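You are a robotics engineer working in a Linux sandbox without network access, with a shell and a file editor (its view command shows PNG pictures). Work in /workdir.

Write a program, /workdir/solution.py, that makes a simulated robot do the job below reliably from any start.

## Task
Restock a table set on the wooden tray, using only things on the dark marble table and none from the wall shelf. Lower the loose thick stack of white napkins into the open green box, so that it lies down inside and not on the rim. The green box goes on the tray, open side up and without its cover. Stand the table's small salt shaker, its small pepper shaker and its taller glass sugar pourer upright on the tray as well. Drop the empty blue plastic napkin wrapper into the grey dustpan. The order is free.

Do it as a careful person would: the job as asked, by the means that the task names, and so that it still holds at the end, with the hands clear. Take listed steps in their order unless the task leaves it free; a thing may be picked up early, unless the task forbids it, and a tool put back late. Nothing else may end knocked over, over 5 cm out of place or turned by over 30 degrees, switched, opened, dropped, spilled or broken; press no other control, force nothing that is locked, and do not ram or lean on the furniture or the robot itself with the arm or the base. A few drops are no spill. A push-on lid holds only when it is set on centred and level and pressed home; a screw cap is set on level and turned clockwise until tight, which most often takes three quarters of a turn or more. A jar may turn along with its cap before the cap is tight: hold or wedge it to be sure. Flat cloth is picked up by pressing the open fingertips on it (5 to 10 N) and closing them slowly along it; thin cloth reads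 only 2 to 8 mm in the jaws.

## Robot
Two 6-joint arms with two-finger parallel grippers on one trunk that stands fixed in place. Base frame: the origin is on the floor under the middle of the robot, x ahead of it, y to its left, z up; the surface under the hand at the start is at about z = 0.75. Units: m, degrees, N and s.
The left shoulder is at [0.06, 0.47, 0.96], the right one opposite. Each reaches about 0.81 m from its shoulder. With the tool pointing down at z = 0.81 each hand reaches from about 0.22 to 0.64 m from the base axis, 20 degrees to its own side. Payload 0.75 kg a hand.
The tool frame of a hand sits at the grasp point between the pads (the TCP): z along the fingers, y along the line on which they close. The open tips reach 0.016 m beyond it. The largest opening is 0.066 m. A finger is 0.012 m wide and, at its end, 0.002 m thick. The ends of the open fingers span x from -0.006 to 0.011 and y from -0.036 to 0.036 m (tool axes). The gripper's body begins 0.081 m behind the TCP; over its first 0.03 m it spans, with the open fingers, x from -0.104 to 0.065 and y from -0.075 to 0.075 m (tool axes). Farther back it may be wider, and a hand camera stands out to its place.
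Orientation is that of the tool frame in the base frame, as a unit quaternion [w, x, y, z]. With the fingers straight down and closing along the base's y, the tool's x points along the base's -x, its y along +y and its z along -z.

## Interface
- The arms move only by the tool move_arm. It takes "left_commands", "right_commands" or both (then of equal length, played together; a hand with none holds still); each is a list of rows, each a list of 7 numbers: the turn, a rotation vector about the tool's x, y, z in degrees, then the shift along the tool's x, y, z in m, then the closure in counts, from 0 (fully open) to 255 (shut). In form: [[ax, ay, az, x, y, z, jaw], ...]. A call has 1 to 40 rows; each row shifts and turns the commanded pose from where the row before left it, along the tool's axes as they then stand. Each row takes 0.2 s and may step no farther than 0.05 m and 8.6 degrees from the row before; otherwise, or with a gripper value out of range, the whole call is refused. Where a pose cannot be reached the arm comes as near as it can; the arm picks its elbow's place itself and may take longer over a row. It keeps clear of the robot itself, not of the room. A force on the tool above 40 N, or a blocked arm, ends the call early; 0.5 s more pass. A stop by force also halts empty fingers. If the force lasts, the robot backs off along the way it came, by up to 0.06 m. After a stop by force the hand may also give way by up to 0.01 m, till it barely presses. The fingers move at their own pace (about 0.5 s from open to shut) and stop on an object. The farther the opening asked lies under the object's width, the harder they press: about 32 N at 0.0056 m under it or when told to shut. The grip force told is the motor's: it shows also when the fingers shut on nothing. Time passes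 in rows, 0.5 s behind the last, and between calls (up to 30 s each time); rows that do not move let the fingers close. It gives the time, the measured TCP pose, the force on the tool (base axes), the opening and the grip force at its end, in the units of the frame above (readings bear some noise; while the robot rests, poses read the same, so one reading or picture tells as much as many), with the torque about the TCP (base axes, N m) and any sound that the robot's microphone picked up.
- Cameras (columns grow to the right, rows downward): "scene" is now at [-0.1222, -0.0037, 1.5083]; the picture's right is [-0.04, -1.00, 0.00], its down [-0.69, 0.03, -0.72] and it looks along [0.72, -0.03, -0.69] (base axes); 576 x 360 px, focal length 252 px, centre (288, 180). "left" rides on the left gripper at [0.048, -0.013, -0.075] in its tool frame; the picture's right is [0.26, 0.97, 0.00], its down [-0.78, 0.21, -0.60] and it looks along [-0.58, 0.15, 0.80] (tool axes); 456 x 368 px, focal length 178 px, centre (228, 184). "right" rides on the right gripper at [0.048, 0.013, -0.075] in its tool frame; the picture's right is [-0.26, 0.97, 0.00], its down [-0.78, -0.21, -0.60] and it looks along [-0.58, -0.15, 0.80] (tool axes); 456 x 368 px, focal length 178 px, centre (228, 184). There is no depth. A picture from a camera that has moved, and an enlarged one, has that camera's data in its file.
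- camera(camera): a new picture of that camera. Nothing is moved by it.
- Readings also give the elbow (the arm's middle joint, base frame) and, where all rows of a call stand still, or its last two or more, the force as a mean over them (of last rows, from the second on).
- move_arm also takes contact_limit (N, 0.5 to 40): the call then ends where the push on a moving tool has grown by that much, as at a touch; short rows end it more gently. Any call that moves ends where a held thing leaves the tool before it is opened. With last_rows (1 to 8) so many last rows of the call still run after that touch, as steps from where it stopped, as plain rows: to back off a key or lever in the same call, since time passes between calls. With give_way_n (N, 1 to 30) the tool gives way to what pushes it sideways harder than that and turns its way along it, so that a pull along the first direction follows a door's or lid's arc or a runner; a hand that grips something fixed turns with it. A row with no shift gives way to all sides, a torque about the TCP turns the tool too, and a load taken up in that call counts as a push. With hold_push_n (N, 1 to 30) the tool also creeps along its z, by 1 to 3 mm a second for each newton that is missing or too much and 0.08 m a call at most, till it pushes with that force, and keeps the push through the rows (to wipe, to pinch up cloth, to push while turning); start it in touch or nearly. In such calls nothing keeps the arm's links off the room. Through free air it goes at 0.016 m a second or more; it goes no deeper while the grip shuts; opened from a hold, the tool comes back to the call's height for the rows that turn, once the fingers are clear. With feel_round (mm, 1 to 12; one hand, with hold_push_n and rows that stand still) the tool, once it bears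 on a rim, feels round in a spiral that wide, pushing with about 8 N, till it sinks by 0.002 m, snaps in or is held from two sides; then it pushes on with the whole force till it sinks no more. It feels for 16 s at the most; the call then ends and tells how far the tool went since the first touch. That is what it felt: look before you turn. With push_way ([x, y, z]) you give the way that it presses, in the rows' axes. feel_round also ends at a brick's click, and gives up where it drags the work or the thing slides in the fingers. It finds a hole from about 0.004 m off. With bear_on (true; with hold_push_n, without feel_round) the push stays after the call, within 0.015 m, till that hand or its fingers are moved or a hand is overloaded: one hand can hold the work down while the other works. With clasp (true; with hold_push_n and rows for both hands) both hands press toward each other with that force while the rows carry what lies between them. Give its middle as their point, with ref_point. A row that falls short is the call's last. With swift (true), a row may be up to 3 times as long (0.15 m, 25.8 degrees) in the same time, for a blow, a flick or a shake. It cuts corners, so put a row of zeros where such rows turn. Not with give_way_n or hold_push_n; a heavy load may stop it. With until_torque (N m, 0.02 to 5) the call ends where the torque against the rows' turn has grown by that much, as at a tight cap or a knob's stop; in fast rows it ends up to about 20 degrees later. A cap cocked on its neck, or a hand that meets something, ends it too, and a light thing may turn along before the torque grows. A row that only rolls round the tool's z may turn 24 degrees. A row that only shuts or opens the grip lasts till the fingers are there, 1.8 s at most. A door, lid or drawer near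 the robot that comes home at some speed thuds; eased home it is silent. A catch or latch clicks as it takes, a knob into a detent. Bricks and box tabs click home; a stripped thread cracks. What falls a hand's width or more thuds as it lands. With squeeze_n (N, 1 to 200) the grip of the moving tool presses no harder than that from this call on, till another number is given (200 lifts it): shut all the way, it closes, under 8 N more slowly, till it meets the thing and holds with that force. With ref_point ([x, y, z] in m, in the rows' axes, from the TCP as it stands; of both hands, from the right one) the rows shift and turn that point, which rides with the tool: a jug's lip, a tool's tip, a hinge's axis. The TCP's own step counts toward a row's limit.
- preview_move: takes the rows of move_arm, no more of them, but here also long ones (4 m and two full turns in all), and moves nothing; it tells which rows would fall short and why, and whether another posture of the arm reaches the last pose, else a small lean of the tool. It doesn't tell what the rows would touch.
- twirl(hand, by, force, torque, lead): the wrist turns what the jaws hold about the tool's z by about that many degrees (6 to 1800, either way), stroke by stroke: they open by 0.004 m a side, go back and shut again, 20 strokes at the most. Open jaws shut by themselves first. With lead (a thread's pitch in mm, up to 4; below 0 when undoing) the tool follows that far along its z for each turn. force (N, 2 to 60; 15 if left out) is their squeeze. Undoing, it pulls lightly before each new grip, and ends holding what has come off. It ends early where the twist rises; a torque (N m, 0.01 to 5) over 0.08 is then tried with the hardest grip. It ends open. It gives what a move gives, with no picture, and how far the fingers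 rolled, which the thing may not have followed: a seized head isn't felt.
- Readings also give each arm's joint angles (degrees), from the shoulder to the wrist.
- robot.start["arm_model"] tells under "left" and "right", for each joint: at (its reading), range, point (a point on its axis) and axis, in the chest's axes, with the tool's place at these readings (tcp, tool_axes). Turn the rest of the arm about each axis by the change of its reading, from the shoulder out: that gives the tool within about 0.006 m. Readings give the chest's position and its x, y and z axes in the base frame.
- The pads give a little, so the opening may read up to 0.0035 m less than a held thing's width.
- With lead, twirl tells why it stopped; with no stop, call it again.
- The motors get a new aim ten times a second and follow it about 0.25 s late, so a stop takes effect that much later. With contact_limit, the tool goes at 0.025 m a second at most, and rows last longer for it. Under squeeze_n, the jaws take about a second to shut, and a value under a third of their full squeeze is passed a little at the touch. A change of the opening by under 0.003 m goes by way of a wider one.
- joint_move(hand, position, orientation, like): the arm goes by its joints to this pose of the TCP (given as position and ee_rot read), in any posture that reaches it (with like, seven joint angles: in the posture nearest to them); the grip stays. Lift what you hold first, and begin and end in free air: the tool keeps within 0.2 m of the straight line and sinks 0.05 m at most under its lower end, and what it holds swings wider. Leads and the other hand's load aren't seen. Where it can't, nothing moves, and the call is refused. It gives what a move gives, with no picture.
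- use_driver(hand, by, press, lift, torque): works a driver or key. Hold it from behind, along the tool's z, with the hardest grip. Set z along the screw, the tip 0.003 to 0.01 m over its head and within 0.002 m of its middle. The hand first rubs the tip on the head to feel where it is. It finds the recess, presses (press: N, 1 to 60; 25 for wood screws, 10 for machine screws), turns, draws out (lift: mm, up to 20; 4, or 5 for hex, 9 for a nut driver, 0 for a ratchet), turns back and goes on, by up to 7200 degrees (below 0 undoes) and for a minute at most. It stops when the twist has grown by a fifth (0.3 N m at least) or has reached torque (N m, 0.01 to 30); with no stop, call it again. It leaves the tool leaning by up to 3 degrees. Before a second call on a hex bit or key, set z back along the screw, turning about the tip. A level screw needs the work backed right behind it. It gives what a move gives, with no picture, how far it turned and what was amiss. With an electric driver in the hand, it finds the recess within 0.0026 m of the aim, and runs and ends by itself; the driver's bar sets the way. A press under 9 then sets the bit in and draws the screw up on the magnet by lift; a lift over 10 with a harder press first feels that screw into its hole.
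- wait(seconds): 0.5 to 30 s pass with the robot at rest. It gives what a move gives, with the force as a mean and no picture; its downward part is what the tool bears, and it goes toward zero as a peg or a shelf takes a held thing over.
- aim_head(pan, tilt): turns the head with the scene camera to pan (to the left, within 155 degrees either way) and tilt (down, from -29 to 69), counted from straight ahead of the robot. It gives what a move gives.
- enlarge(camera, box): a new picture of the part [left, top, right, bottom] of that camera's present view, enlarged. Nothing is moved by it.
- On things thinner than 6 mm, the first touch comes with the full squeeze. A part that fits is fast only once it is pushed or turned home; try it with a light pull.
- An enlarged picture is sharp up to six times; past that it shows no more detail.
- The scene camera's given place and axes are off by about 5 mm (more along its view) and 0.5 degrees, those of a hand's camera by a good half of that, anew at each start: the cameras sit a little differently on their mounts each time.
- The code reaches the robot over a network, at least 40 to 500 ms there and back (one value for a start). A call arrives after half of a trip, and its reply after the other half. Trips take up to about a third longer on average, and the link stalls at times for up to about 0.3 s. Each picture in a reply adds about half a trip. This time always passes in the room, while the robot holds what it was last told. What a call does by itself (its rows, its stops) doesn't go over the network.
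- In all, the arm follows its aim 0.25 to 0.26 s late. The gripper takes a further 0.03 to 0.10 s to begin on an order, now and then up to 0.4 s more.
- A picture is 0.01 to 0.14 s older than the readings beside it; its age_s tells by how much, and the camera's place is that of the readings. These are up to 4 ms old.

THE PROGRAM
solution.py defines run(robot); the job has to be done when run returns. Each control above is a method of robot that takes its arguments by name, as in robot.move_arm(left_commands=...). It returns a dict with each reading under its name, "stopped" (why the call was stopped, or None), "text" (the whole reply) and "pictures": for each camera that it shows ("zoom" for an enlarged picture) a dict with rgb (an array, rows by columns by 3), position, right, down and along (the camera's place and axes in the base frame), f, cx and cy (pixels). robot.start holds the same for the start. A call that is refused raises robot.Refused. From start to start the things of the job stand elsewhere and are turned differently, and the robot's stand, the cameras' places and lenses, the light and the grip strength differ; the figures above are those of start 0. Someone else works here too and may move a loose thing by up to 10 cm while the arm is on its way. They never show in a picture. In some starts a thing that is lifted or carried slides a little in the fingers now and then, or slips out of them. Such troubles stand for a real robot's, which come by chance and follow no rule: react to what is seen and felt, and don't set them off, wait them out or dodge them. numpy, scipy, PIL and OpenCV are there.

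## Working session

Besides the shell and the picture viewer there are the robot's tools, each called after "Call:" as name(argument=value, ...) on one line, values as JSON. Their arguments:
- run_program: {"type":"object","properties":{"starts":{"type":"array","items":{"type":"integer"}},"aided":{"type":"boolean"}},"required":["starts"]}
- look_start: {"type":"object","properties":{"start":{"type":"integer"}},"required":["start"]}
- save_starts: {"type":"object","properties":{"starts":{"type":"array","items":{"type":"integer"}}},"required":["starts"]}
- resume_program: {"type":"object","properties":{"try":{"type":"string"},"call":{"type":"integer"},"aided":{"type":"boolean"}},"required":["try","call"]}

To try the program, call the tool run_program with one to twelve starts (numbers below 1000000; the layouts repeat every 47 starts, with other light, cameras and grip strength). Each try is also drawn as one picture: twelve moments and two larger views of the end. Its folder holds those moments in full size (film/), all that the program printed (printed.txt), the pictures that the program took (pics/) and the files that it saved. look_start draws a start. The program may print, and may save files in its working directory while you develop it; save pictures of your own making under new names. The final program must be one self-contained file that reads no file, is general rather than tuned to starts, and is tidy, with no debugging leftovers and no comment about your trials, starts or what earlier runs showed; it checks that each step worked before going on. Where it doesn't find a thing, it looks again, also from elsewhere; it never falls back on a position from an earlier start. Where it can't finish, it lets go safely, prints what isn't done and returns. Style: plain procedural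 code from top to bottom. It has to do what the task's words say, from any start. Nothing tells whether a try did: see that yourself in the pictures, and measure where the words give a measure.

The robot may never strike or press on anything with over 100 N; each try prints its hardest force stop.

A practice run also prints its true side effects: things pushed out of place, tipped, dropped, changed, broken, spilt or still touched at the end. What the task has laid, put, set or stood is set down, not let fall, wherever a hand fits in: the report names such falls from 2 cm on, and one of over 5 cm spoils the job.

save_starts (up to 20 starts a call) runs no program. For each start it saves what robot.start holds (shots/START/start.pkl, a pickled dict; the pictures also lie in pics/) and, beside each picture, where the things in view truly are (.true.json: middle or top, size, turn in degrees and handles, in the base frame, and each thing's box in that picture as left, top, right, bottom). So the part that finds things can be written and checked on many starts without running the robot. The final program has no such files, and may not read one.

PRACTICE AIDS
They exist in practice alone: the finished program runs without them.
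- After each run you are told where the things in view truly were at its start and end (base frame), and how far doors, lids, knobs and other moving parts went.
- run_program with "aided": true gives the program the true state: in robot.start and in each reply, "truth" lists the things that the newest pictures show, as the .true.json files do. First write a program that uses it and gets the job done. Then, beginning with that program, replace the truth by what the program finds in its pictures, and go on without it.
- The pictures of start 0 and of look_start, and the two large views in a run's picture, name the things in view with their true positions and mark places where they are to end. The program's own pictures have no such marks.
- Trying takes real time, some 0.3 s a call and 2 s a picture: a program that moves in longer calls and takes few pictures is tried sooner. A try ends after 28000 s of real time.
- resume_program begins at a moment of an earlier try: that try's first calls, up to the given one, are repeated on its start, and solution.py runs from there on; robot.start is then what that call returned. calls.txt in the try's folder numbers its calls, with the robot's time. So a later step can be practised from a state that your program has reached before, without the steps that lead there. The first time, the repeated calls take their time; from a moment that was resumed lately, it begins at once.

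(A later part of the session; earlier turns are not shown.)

Call:
run_program(starts=[30,31,32,33,34,35,36,37,38,39,40,41], aided=false)

```text
start 30: the program ran to its end; ended at 310 s after 203 calls; force stops 0; side effects: none; picture: runs/040_start30/film.png
truly, at the start (base frame, m): napkin stack middle [0.42, 0.23, 0.767]; spare napkin box top [0.399, -0.012, 0.753], turned 100.0 degrees; spare napkin box middle [0.399, -0.012, 0.78], turned 100.0 degrees; tray top [0.644, -0.106, 0.759], turned 87.0 degrees; salt shaker middle [0.294, -0.165, 0.794], turned -40.0 degrees; pepper shaker middle [0.409, -0.122, 0.794], turned 25.0 degrees; sugar pourer middle [0.454, -0.358, 0.817], turned -20.0 degrees; napkin wrapper middle [0.583, 0.471, 0.763]; dustpan top [0.649, 0.257, 0.755], turned 4.0 degrees
truly, at the end (base frame, m): napkin stack middle [0.619, -0.057, 0.778]; spare napkin box top [0.616, -0.055, 0.762], turned 87.0 degrees; spare napkin box middle [0.616, -0.055, 0.789], turned 87.0 degrees; tray top [0.644, -0.106, 0.759], turned 87.0 degrees; salt shaker middle [0.644, -0.22, 0.803], turned -100.0 degrees; pepper shaker middle [0.579, -0.218, 0.803], turned -38.0 degrees; sugar pourer middle [0.708, -0.186, 0.826], turned -54.0 degrees; napkin wrapper middle [0.666, 0.25, 0.766]; dustpan top [0.649, 0.257, 0.755], turned 4.0 degrees
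All done.

start 31: the program ran to its end; ended at 303 s after 186 calls; force stops 0; side effects: none; picture: runs/040_start31/film.png
truly, at the start (base frame, m): napkin stack middle [0.42, 0.23, 0.767]; spare napkin box top [0.387, -0.035, 0.753], turned 27.0 degrees; spare napkin box middle [0.387, -0.035, 0.78], turned 27.0 degrees; tray top [0.61, -0.09, 0.759], turned -90.0 degrees; salt shaker middle [0.286, -0.156, 0.794], turned 93.0 degrees; pepper shaker middle [0.357, -0.21, 0.794], turned 66.0 degrees; sugar pourer middle [0.471, -0.37, 0.817], turned 149.0 degrees; napkin wrapper middle [0.583, 0.471, 0.763]; dustpan top [0.65, 0.24, 0.755], turned 0.0 degrees; wooden tray middle [0.61, -0.09, 0.781], turned -90.0 degrees; standing paper napkin middle [0.649, -0.44, 0.84], its own corners [[0.648, -0.408, 0.79], [0.653, -0.472, 0.79], [0.655, -0.482, 0.888], [0.642, -0.398, 0.888]], 8% lying open; dustpan middle [0.612, 0.24, 0.782], turned 0.0 degrees; full napkin box middle [0.65, -0.44, 0.785], turned -82.0 degrees; full napkin box base middle [0.65, -0.44, 0.757], turned -82.0 degrees
truly, at the end (base frame, m): napkin stack middle [0.596, -0.027, 0.778]; spare napkin box top [0.6, -0.028, 0.762], turned 30.0 degrees; spare napkin box middle [0.6, -0.028, 0.789], turned 30.0 degrees; salt shaker middle [0.593, -0.204, 0.803], turned 126.0 degrees; pepper shaker middle [0.547, -0.148, 0.803], turned -47.0 degrees; sugar pourer middle [0.672, -0.206, 0.826], turned -142.0 degrees; napkin wrapper middle [0.658, 0.232, 0.768]; dustpan top [0.65, 0.24, 0.755], turned 0.0 degrees
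All done.

start 32: the program ran to its end; ended at 273 s after 191 calls; force stops 0; side effects: none; picture: runs/040_start32/film.png
truly, at the start (base frame, m): napkin stack middle [0.42, 0.23, 0.767]; spare napkin box top [0.383, 0.024, 0.753], turned 22.0 degrees; spare napkin box middle [0.383, 0.024, 0.78], turned 22.0 degrees; tray top [0.61, -0.09, 0.759], turned -90.0 degrees; salt shaker middle [0.305, -0.093, 0.794], turned 125.0 degrees; pepper shaker middle [0.274, -0.28, 0.794], turned 119.0 degrees; sugar pourer middle [0.418, -0.363, 0.817], turned 80.0 degrees; napkin wrapper middle [0.583, 0.471, 0.763]; dustpan top [0.658, 0.252, 0.755], turned -180.0 degrees; dustpan middle [0.696, 0.252, 0.782], turned -180.0 degrees; wooden tray middle [0.61, -0.09, 0.781], turned -90.0 degrees
truly, at the end (base frame, m): napkin stack middle [0.586, -0.029, 0.778]; spare napkin box top [0.586, -0.03, 0.762], turned -1.0 degrees; spare napkin box middle [0.586, -0.03, 0.789], turned -1.0 degrees; tray top [0.61, -0.09, 0.759], turned -90.0 degrees; salt shaker middle [0.614, -0.166, 0.803], turned 22.0 degrees; pepper shaker middle [0.547, -0.203, 0.803], turned -179.0 degrees; sugar pourer middle [0.679, -0.205, 0.826], turned 27.0 degrees; napkin wrapper middle [0.664, 0.245, 0.767]; dustpan top [0.658, 0.252, 0.755], turned -180.0 degrees
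All done.

start 33: the program ran to its end; ended at 277 s after 179 calls; force stops 0; side effects: none; picture: runs/040_start33/film.png
truly, at the start (base frame, m): napkin stack middle [0.37, 0.28, 0.767]; spare napkin box top [0.264, 0.087, 0.753], turned -12.0 degrees; spare napkin box middle [0.264, 0.087, 0.78], turned -12.0 degrees; tray top [0.576, -0.053, 0.759], turned -100.0 degrees; salt shaker middle [0.282, -0.039, 0.794], turned -40.0 degrees; pepper shaker middle [0.281, -0.141, 0.794], turned -51.0 degrees; sugar pourer middle [0.269, -0.284, 0.817], turned 119.0 degrees; napkin wrapper middle [0.533, 0.521, 0.763]; dustpan top [0.6, 0.29, 0.755], turned 0.0 degrees; wooden tray middle [0.576, -0.053, 0.781], turned -100.0 degrees; dustpan middle [0.562, 0.29, 0.782], turned 0.0 degrees; standing paper napkin middle [0.599, -0.39, 0.84], its own corners [[0.598, -0.358, 0.79], [0.603, -0.422, 0.79], [0.605, -0.432, 0.888], [0.592, -0.348, 0.888]], 8% lying open
truly, at the end (base frame, m): napkin stack middle [0.574, 0.016, 0.778]; spare napkin box top [0.576, 0.013, 0.762], turned 96.0 degrees; spare napkin box middle [0.576, 0.013, 0.789], turned 96.0 degrees; salt shaker middle [0.582, -0.167, 0.803], turned -88.0 degrees; pepper shaker middle [0.499, -0.135, 0.803], turned -40.0 degrees; sugar pourer middle [0.635, -0.103, 0.826], turned 37.0 degrees; napkin wrapper middle [0.595, 0.279, 0.768]; dustpan top [0.6, 0.29, 0.755], turned 0.0 degrees
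All done.

start 34: the program ran to its end; ended at 285 s after 181 calls; force stops 0; side effects: none; picture: runs/040_start34/film.png
truly, at the start (base frame, m): napkin stack middle [0.42, 0.23, 0.767]; spare napkin box top [0.387, -0.013, 0.753], turned 88.0 degrees; spare napkin box middle [0.387, -0.013, 0.78], turned 88.0 degrees; tray top [0.61, -0.09, 0.759], turned -90.0 degrees; salt shaker middle [0.322, -0.131, 0.794], turned -1.0 degrees; pepper shaker middle [0.39, -0.175, 0.794], turned 141.0 degrees; sugar pourer middle [0.488, -0.439, 0.817], turned 141.0 degrees; napkin wrapper middle [0.583, 0.471, 0.763]; dustpan top [0.65, 0.24, 0.755], turned 0.0 degrees; wooden tray middle [0.61, -0.09, 0.781], turned -90.0 degrees; dustpan middle [0.612, 0.24, 0.782], turned 0.0 degrees
truly, at the end (base frame, m): napkin stack middle [0.583, -0.033, 0.778]; spare napkin box top [0.581, -0.03, 0.762], turned 88.0 degrees; spare napkin box middle [0.581, -0.03, 0.789], turned 88.0 degrees; salt shaker middle [0.611, -0.168, 0.803], turned -23.0 degrees; pepper shaker middle [0.548, -0.201, 0.803], turned 128.0 degrees; sugar pourer middle [0.673, -0.205, 0.826], turned 100.0 degrees; napkin wrapper middle [0.663, 0.231, 0.77]; dustpan top [0.65, 0.24, 0.755], turned 0.0 degrees
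All done.

start 35: the program ran to its end; ended at 289 s after 189 calls; force stops 0; side effects: none; picture: runs/040_start35/film.png
truly, at the start (base frame, m): napkin stack middle [0.42, 0.23, 0.767]; spare napkin box top [0.309, 0.086, 0.753], turned 115.0 degrees; spare napkin box middle [0.309, 0.086, 0.78], turned 115.0 degrees; tray top [0.604, -0.091, 0.759], turned -91.0 degrees; salt shaker middle [0.345, -0.08, 0.794], turned 167.0 degrees; pepper shaker middle [0.284, -0.195, 0.794], turned 161.0 degrees; sugar pourer middle [0.354, -0.281, 0.817], turned 171.0 degrees; napkin wrapper middle [0.583, 0.471, 0.763]; dustpan top [0.65, 0.24, 0.755], turned 0.0 degrees; dustpan middle [0.612, 0.24, 0.782], turned 0.0 degrees; wooden tray middle [0.604, -0.091, 0.781], turned -91.0 degrees
truly, at the end (base frame, m): napkin stack middle [0.594, -0.028, 0.778]; spare napkin box top [0.597, -0.027, 0.762], turned 75.0 degrees; spare napkin box middle [0.597, -0.027, 0.789], turned 75.0 degrees; tray top [0.604, -0.091, 0.759], turned -91.0 degrees; salt shaker middle [0.606, -0.204, 0.803], turned 125.0 degrees; pepper shaker middle [0.539, -0.186, 0.803], turned 156.0 degrees; sugar pourer middle [0.669, -0.172, 0.826], turned 104.0 degrees; napkin wrapper middle [0.662, 0.23, 0.769]; dustpan top [0.65, 0.24, 0.755], turned 0.0 degrees
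All done.

start 36: the program ran to its end; ended at 352 s after 205 calls; force stops 0; side effects: none; picture: runs/040_start36/film.png
truly, at the start (base frame, m): napkin stack middle [0.42, 0.23, 0.767]; spare napkin box top [0.334, 0.06, 0.753], turned -54.0 degrees; spare napkin box middle [0.334, 0.06, 0.78], turned -54.0 degrees; tray top [0.592, -0.096, 0.759], turned 95.0 degrees; salt shaker middle [0.384, -0.07, 0.794], turned 2.0 degrees; pepper shaker middle [0.481, -0.352, 0.794], turned -49.0 degrees; sugar pourer middle [0.321, -0.256, 0.817], turned 50.0 degrees; napkin wrapper middle [0.583, 0.471, 0.763]; dustpan top [0.65, 0.24, 0.755], turned 0.0 degrees; dustpan middle [0.612, 0.24, 0.782], turned 0.0 degrees; wooden tray middle [0.592, -0.096, 0.781], turned 95.0 degrees
truly, at the end (base frame, m): napkin stack middle [0.559, -0.023, 0.778]; spare napkin box top [0.558, -0.02, 0.762], turned -85.0 degrees; spare napkin box middle [0.558, -0.02, 0.789], turned -85.0 degrees; tray top [0.592, -0.096, 0.759], turned 95.0 degrees; salt shaker middle [0.6, -0.151, 0.803], turned -93.0 degrees; pepper shaker middle [0.54, -0.214, 0.803], turned -81.0 degrees; sugar pourer middle [0.668, -0.203, 0.826], turned 101.0 degrees; napkin wrapper middle [0.665, 0.234, 0.767]; dustpan top [0.65, 0.24, 0.755], turned 0.0 degrees
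All done.

start 37: the program ran to its end; ended at 305 s after 183 calls; force stops 0; side effects: none; picture: runs/040_start37/film.png
truly, at the start (base frame, m): napkin stack middle [0.32, 0.23, 0.767]; spare napkin box top [0.255, 0.027, 0.753], turned -174.0 degrees; spare napkin box middle [0.255, 0.027, 0.78], turned -174.0 degrees; tray top [0.51, -0.09, 0.759], turned -90.0 degrees; salt shaker middle [0.265, -0.131, 0.794], turned 60.0 degrees; pepper shaker middle [0.335, -0.131, 0.794], turned -145.0 degrees; sugar pourer middle [0.318, -0.319, 0.817], turned -113.0 degrees; napkin wrapper middle [0.483, 0.471, 0.763]; dustpan top [0.55, 0.24, 0.755], turned 0.0 degrees; wooden tray middle [0.51, -0.09, 0.781], turned -90.0 degrees; standing paper napkin middle [0.549, -0.44, 0.84], its own corners [[0.548, -0.408, 0.79], [0.553, -0.472, 0.79], [0.555, -0.482, 0.888], [0.542, -0.398, 0.888]], 8% lying open
truly, at the end (base frame, m): napkin stack middle [0.484, -0.01, 0.778]; spare napkin box top [0.483, -0.007, 0.762], turned 89.0 degrees; spare napkin box middle [0.483, -0.007, 0.789], turned 89.0 degrees; tray top [0.51, -0.09, 0.759], turned -90.0 degrees; salt shaker middle [0.515, -0.201, 0.803], turned 119.0 degrees; pepper shaker middle [0.45, -0.146, 0.803], turned -156.0 degrees; sugar pourer middle [0.58, -0.145, 0.826], turned 179.0 degrees; napkin wrapper middle [0.558, 0.233, 0.768]; dustpan top [0.55, 0.24, 0.755], turned 0.0 degrees; standing paper napkin middle [0.549, -0.44, 0.84], its own corners [[0.548, -0.408, 0.79], [0.553, -0.472, 0.79], [0.555, -0.482, 0.888], [0.542, -0.398, 0.888]], 8% lying open; full napkin box middle [0.55, -0.44, 0.785], turned -82.0 degrees; full napkin box base middle [0.55, -0.44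, 0.757], turned -82.0 degrees
All done.

start 38: the program ran to its end; ended at 269 s after 181 calls; force stops 0; side effects: none; picture: runs/040_start38/film.png
truly, at the start (base frame, m): napkin stack middle [0.42, 0.23, 0.767]; spare napkin box top [0.341, 0.054, 0.753], turned -64.0 degrees; spare napkin box middle [0.341, 0.054, 0.78], turned -64.0 degrees; tray top [0.616, -0.081, 0.759], turned 90.0 degrees; salt shaker middle [0.291, -0.131, 0.794], turned 113.0 degrees; pepper shaker middle [0.398, -0.29, 0.794], turned 173.0 degrees; sugar pourer middle [0.451, -0.443, 0.817], turned -88.0 degrees; napkin wrapper middle [0.583, 0.471, 0.763]; dustpan top [0.65, 0.24, 0.755], turned 0.0 degrees; wooden tray middle [0.616, -0.081, 0.781], turned 90.0 degrees
truly, at the end (base frame, m): napkin stack middle [0.588, -0.04, 0.778]; spare napkin box top [0.586, -0.037, 0.762], turned -92.0 degrees; spare napkin box middle [0.586, -0.037, 0.789], turned -92.0 degrees; tray top [0.616, -0.081, 0.759], turned 90.0 degrees; salt shaker middle [0.618, -0.157, 0.803], turned -18.0 degrees; pepper shaker middle [0.554, -0.193, 0.803], turned -141.0 degrees; sugar pourer middle [0.681, -0.195, 0.826], turned -128.0 degrees; napkin wrapper middle [0.661, 0.226, 0.766]; dustpan top [0.65, 0.24, 0.755], turned 0.0 degrees
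All done.

start 39: the program ran to its end; ended at 275 s after 181 calls; force stops 0; side effects: none; picture: runs/040_start39/film.png
truly, at the start (base frame, m): napkin stack middle [0.37, 0.28, 0.767]; spare napkin box top [0.292, 0.121, 0.753], turned 0.0 degrees; spare napkin box middle [0.292, 0.121, 0.78], turned 0.0 degrees; tray top [0.56, -0.04, 0.759], turned -90.0 degrees; salt shaker middle [0.376, -0.107, 0.794], turned -116.0 degrees; pepper shaker middle [0.395, -0.179, 0.794], turned 0.0 degrees; sugar pourer middle [0.398, -0.326, 0.817], turned 108.0 degrees; napkin wrapper middle [0.533, 0.521, 0.763]; dustpan top [0.6, 0.29, 0.755], turned 0.0 degrees; dustpan middle [0.562, 0.29, 0.782], turned 0.0 degrees; wooden tray middle [0.56, -0.04, 0.781], turned -90.0 degrees
truly, at the end (base frame, m): napkin stack middle [0.527, 0.003, 0.778]; spare napkin box top [0.528, 0.001, 0.762], turned 93.0 degrees; spare napkin box middle [0.528, 0.001, 0.789], turned 93.0 degrees; tray top [0.56, -0.04, 0.759], turned -90.0 degrees; salt shaker middle [0.564, -0.151, 0.803], turned -163.0 degrees; pepper shaker middle [0.497, -0.115, 0.803], turned -1.0 degrees; sugar pourer middle [0.624, -0.099, 0.826], turned 58.0 degrees; napkin wrapper middle [0.615, 0.286, 0.765]; dustpan top [0.6, 0.29, 0.755], turned 0.0 degrees
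All done.

start 40: the program ran to its end; ended at 337 s after 188 calls; force stops 0; side effects: none; picture: runs/040_start40/film.png
truly, at the start (base frame, m): napkin stack middle [0.42, 0.23, 0.767]; spare napkin box top [0.309, 0.041, 0.753], turned 20.0 degrees; spare napkin box middle [0.309, 0.041, 0.78], turned 20.0 degrees; tray top [0.61, -0.09, 0.759], turned -90.0 degrees; salt shaker middle [0.32, -0.22, 0.794], turned 172.0 degrees; pepper shaker middle [0.393, -0.228, 0.794], turned 138.0 degrees; sugar pourer middle [0.403, -0.416, 0.817], turned -77.0 degrees; napkin wrapper middle [0.583, 0.471, 0.763]; dustpan top [0.65, 0.24, 0.755], turned 0.0 degrees; wooden tray middle [0.61, -0.09, 0.781], turned -90.0 degrees; dustpan middle [0.612, 0.24, 0.782], turned 0.0 degrees
truly, at the end (base frame, m): napkin stack middle [0.58, -0.025, 0.778]; spare napkin box top [0.58, -0.022, 0.762], turned -93.0 degrees; spare napkin box middle [0.58, -0.022, 0.789], turned -93.0 degrees; tray top [0.61, -0.09, 0.759], turned -90.0 degrees; salt shaker middle [0.613, -0.166, 0.803], turned 157.0 degrees; pepper shaker middle [0.55, -0.201, 0.803], turned 180.0 degrees; sugar pourer middle [0.673, -0.2, 0.826], turned -122.0 degrees; napkin wrapper middle [0.661, 0.232, 0.77]; dustpan top [0.65, 0.24, 0.755], turned 0.0 degrees
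All done.

start 41: the program ran to its end; ended at 292 s after 184 calls; force stops 0; side effects: none; picture: runs/040_start41/film.png
truly, at the start (base frame, m): napkin stack middle [0.37, 0.23, 0.767]; spare napkin box top [0.289, 0.09, 0.753], turned 79.0 degrees; spare napkin box middle [0.289, 0.09, 0.78], turned 79.0 degrees; tray top [0.56, -0.09, 0.759], turned -90.0 degrees; salt shaker middle [0.337, -0.17, 0.794], turned 5.0 degrees; pepper shaker middle [0.244, -0.315, 0.794], turned 105.0 degrees; sugar pourer middle [0.413, -0.473, 0.817], turned -51.0 degrees; napkin wrapper middle [0.533, 0.471, 0.763]; dustpan top [0.618, 0.229, 0.755], turned -1.0 degrees; wooden tray middle [0.56, -0.09, 0.781], turned -90.0 degrees; dustpan middle [0.58, 0.23, 0.782], turned -1.0 degrees
truly, at the end (base frame, m): napkin stack middle [0.534, -0.016, 0.778]; spare napkin box top [0.532, -0.013, 0.762], turned -1.0 degrees; spare napkin box middle [0.532, -0.013, 0.789], turned -1.0 degrees; tray top [0.56, -0.09, 0.759], turned -90.0 degrees; salt shaker middle [0.562, -0.203, 0.803], turned -14.0 degrees; pepper shaker middle [0.501, -0.167, 0.803], turned 115.0 degrees; sugar pourer middle [0.624, -0.167, 0.826], turned -67.0 degrees; napkin wrapper middle [0.63, 0.225, 0.77]; dustpan top [0.618, 0.229, 0.755], turned -1.0 degrees; standing paper napkin middle [0.599, -0.44, 0.84], its own corners [[0.598, -0.408, 0.79], [0.603, -0.472, 0.79], [0.605, -0.482, 0.888], [0.592, -0.398, 0.888]], 8% lying open
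All done.
```

View /workdir/runs/040_start36/film.png

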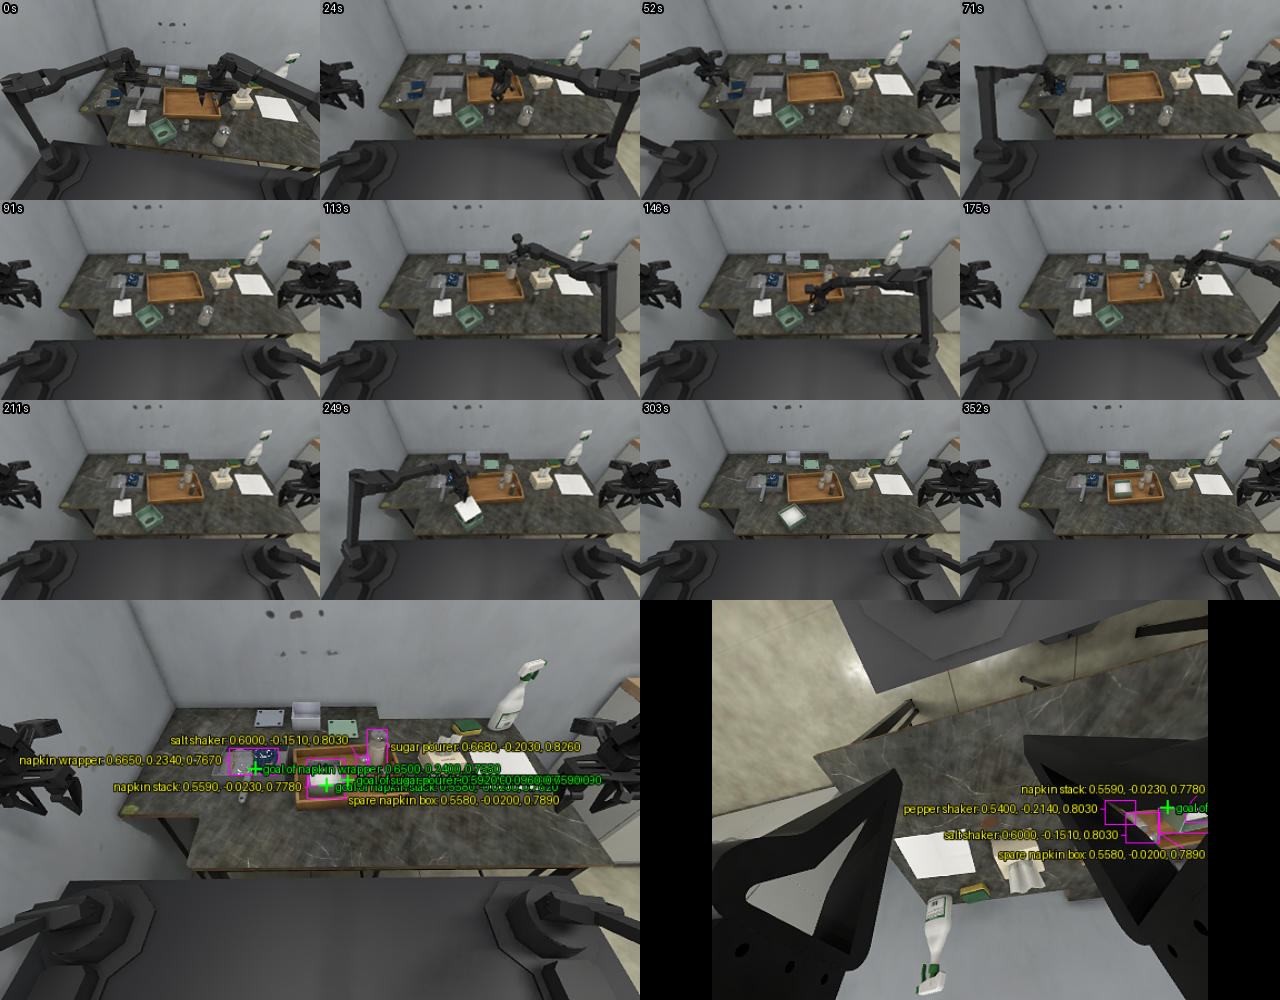

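Call:
run_program(starts=[42,43,44,45,46], aided=false)

```text
start 42: the program ran to its end; ended at 345 s after 213 calls; force stops 3, the hardest at 40 N; side effects: none; picture: runs/041_start42/film.png
truly, at the start (base frame, m): napkin stack middle [0.37, 0.28, 0.767]; spare napkin box top [0.303, 0.05, 0.753], turned 63.0 degrees; spare napkin box middle [0.303, 0.05, 0.78], turned 63.0 degrees; tray top [0.571, -0.036, 0.759], turned -94.0 degrees; salt shaker middle [0.264, -0.114, 0.794], turned -104.0 degrees; pepper shaker middle [0.263, -0.2, 0.794], turned -143.0 degrees; sugar pourer middle [0.277, -0.361, 0.817], turned -115.0 degrees; napkin wrapper middle [0.533, 0.521, 0.763]; dustpan top [0.6, 0.29, 0.755], turned 0.0 degrees; wooden tray middle [0.571, -0.036, 0.781], turned -94.0 degrees; dustpan middle [0.562, 0.29, 0.782], turned 0.0 degrees; standing paper napkin middle [0.599, -0.39, 0.84], its own corners [[0.598, -0.358, 0.79], [0.603, -0.422, 0.79], [0.605, -0.432, 0.888], [0.592, -0.348, 0.888]], 8% lying open
truly, at the end (base frame, m): napkin stack middle [0.553, 0.017, 0.778]; spare napkin box top [0.553, 0.014, 0.762], turned 177.0 degrees; spare napkin box middle [0.553, 0.014, 0.789], turned 177.0 degrees; tray top [0.571, -0.036, 0.759], turned -94.0 degrees; salt shaker middle [0.587, -0.147, 0.803], turned -147.0 degrees; pepper shaker middle [0.502, -0.145, 0.803], turned -114.0 degrees; sugar pourer middle [0.634, -0.098, 0.826], turned 136.0 degrees; napkin wrapper middle [0.599, 0.28, 0.77]; dustpan top [0.6, 0.29, 0.755], turned 0.0 degrees
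All done.

start 43: the program ran to its end; ended at 354 s after 196 calls; force stops 0; side effects: none; picture: runs/041_start43/film.png
truly, at the start (base frame, m): napkin stack middle [0.42, 0.23, 0.767]; spare napkin box top [0.345, -0.028, 0.753], turned -57.0 degrees; spare napkin box middle [0.345, -0.028, 0.78], turned -57.0 degrees; tray top [0.625, -0.116, 0.759], turned -82.0 degrees; salt shaker middle [0.311, -0.211, 0.794], turned -86.0 degrees; pepper shaker middle [0.36, -0.366, 0.794], turned 24.0 degrees; sugar pourer middle [0.527, -0.36, 0.817], turned 0.0 degrees; napkin wrapper middle [0.583, 0.471, 0.763]; dustpan top [0.65, 0.24, 0.755], turned 0.0 degrees; wooden tray middle [0.625, -0.116, 0.781], turned -82.0 degrees
truly, at the end (base frame, m): napkin stack middle [0.6, -0.053, 0.778]; spare napkin box top [0.602, -0.055, 0.762], turned -140.0 degrees; spare napkin box middle [0.602, -0.055, 0.789], turned -140.0 degrees; tray top [0.625, -0.116, 0.759], turned -82.0 degrees; salt shaker middle [0.57, -0.162, 0.803], turned -176.0 degrees; pepper shaker middle [0.583, -0.238, 0.803], turned 1.0 degrees; sugar pourer middle [0.687, -0.223, 0.826], turned 53.0 degrees; napkin wrapper middle [0.66, 0.228, 0.769]; dustpan top [0.65, 0.24, 0.755], turned 0.0 degrees
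All done.

start 44: the program ran to its end; ended at 314 s after 200 calls; force stops 0; side effects: none; picture: runs/041_start44/film.png
truly, at the start (base frame, m): napkin stack middle [0.37, 0.28, 0.767]; spare napkin box top [0.336, 0.083, 0.753], turned 175.0 degrees; spare napkin box middle [0.336, 0.083, 0.78], turned 175.0 degrees; tray top [0.588, -0.117, 0.759], turned -92.0 degrees; salt shaker middle [0.337, -0.071, 0.794], turned 149.0 degrees; pepper shaker middle [0.247, -0.224, 0.794], turned 152.0 degrees; sugar pourer middle [0.348, -0.273, 0.817], turned 114.0 degrees; napkin wrapper middle [0.533, 0.521, 0.763]; dustpan top [0.6, 0.29, 0.755], turned 0.0 degrees; wooden tray middle [0.588, -0.117, 0.781], turned -92.0 degrees; dustpan middle [0.562, 0.29, 0.782], turned 0.0 degrees; standing paper napkin middle [0.599, -0.39, 0.84], its own corners [[0.598, -0.358, 0.79], [0.603, -0.422, 0.79], [0.605, -0.432, 0.888], [0.592, -0.348, 0.888]], 8% lying open; full napkin box middle [0.6, -0.39, 0.785], turned -82.0 degrees
truly, at the end (base frame, m): napkin stack middle [0.567, -0.044, 0.778]; spare napkin box top [0.565, -0.041, 0.762], turned 88.0 degrees; spare napkin box middle [0.565, -0.041, 0.789], turned 88.0 degrees; tray top [0.588, -0.117, 0.759], turned -92.0 degrees; salt shaker middle [0.588, -0.23, 0.803], turned 117.0 degrees; pepper shaker middle [0.524, -0.19, 0.803], turned 162.0 degrees; sugar pourer middle [0.651, -0.195, 0.826], turned 19.0 degrees; napkin wrapper middle [0.609, 0.286, 0.766]; dustpan top [0.6, 0.29, 0.755], turned 0.0 degrees; standing paper napkin middle [0.599, -0.39, 0.84], its own corners [[0.598, -0.358, 0.79], [0.603, -0.422, 0.79], [0.605, -0.432, 0.888], [0.592, -0.348, 0.888]],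 8% lying open
All done.

start 45: the program ran to its end; ended at 352 s after 201 calls; force stops 0; side effects: none; picture: runs/041_start45/film.png
truly, at the start (base frame, m): napkin stack middle [0.42, 0.23, 0.767]; spare napkin box top [0.346, 0.068, 0.753], turned -67.0 degrees; spare napkin box middle [0.346, 0.068, 0.78], turned -67.0 degrees; tray top [0.61, -0.09, 0.759], turned -90.0 degrees; salt shaker middle [0.407, -0.277, 0.794], turned 85.0 degrees; pepper shaker middle [0.358, -0.21, 0.794], turned 6.0 degrees; sugar pourer middle [0.51, -0.395, 0.817], turned 175.0 degrees; napkin wrapper middle [0.583, 0.471, 0.763]; dustpan top [0.65, 0.24, 0.755], turned 0.0 degrees; wooden tray middle [0.61, -0.09, 0.781], turned -90.0 degrees
truly, at the end (base frame, m): napkin stack middle [0.585, -0.029, 0.778]; spare napkin box top [0.584, -0.026, 0.762], turned -90.0 degrees; spare napkin box middle [0.584, -0.026, 0.789], turned -90.0 degrees; salt shaker middle [0.615, -0.166, 0.803], turned -20.0 degrees; pepper shaker middle [0.551, -0.202, 0.803], turned 41.0 degrees; sugar pourer middle [0.676, -0.201, 0.826], turned -126.0 degrees; napkin wrapper middle [0.654, 0.228, 0.77]; dustpan top [0.65, 0.24, 0.755], turned 0.0 degrees
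All done.

start 46: the program ran to its end; ended at 291 s after 183 calls; force stops 0; side effects: none; picture: runs/041_start46/film.png
truly, at the start (base frame, m): napkin stack middle [0.32, 0.23, 0.767]; spare napkin box top [0.296, -0.007, 0.753], turned -45.0 degrees; spare napkin box middle [0.296, -0.007, 0.78], turned -45.0 degrees; tray top [0.538, -0.085, 0.759], turned 90.0 degrees; salt shaker middle [0.259, -0.251, 0.794], turned -125.0 degrees; pepper shaker middle [0.349, -0.215, 0.794], turned -154.0 degrees; sugar pourer middle [0.33, -0.377, 0.817], turned 179.0 degrees; napkin wrapper middle [0.483, 0.471, 0.763]; dustpan top [0.55, 0.24, 0.755], turned 0.0 degrees; dustpan middle [0.512, 0.24, 0.782], turned 0.0 degrees; wooden tray middle [0.538, -0.085, 0.781], turned 90.0 degrees
truly, at the end (base frame, m): napkin stack middle [0.514, -0.044, 0.778]; spare napkin box top [0.511, -0.04, 0.762], turned -91.0 degrees; spare napkin box middle [0.511, -0.04, 0.789], turned -91.0 degrees; tray top [0.538, -0.085, 0.759], turned 90.0 degrees; salt shaker middle [0.561, -0.2, 0.803], turned -99.0 degrees; pepper shaker middle [0.477, -0.197, 0.803], turned -117.0 degrees; sugar pourer middle [0.605, -0.143, 0.826], turned 125.0 degrees; napkin wrapper middle [0.566, 0.241, 0.766]; dustpan top [0.55, 0.24, 0.755], turned 0.0 degrees; standing paper napkin middle [0.549, -0.44, 0.84], its own corners [[0.548, -0.408, 0.79], [0.553, -0.472, 0.79], [0.555, -0.482, 0.888], [0.542, -0.398, 0.888]], 8% lying open; full napkin box middle [0.55, -0.44, 0.785], turned -82.0 degrees
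All done.
```

```bash
cd /workdir; ls runs/041_start42 runs/041_start42/film | head -40; ls runs/041_start42/pics | tail -5; cat runs/041_start42/printed.txt; grep -n -i -E "stop|force" runs/041_start42/calls.txt | head -20; head -5 runs/041_start42/calls.txt | cut -c1-250
```

```text
runs/041_start42:
calls.txt
film
film.png
pics
printed.txt
solution.py

runs/041_start42/film:
00_0s.png
01_23s.png
02_51s.png
03_70s.png
04_88s.png
05_114s.png
06_134s.png
07_169s.png
08_201s.png
09_239s.png
10_300s.png
11_345s.png
245_zoom.png
246_zoom.json
246_zoom.png
247_zoom.json
247_zoom.png
All done.
1 1.2 s aim_head
2 4.7 s move_arm
3 8.4 s move_arm
4 8.7 s camera
5 9.1 s enlarge
```

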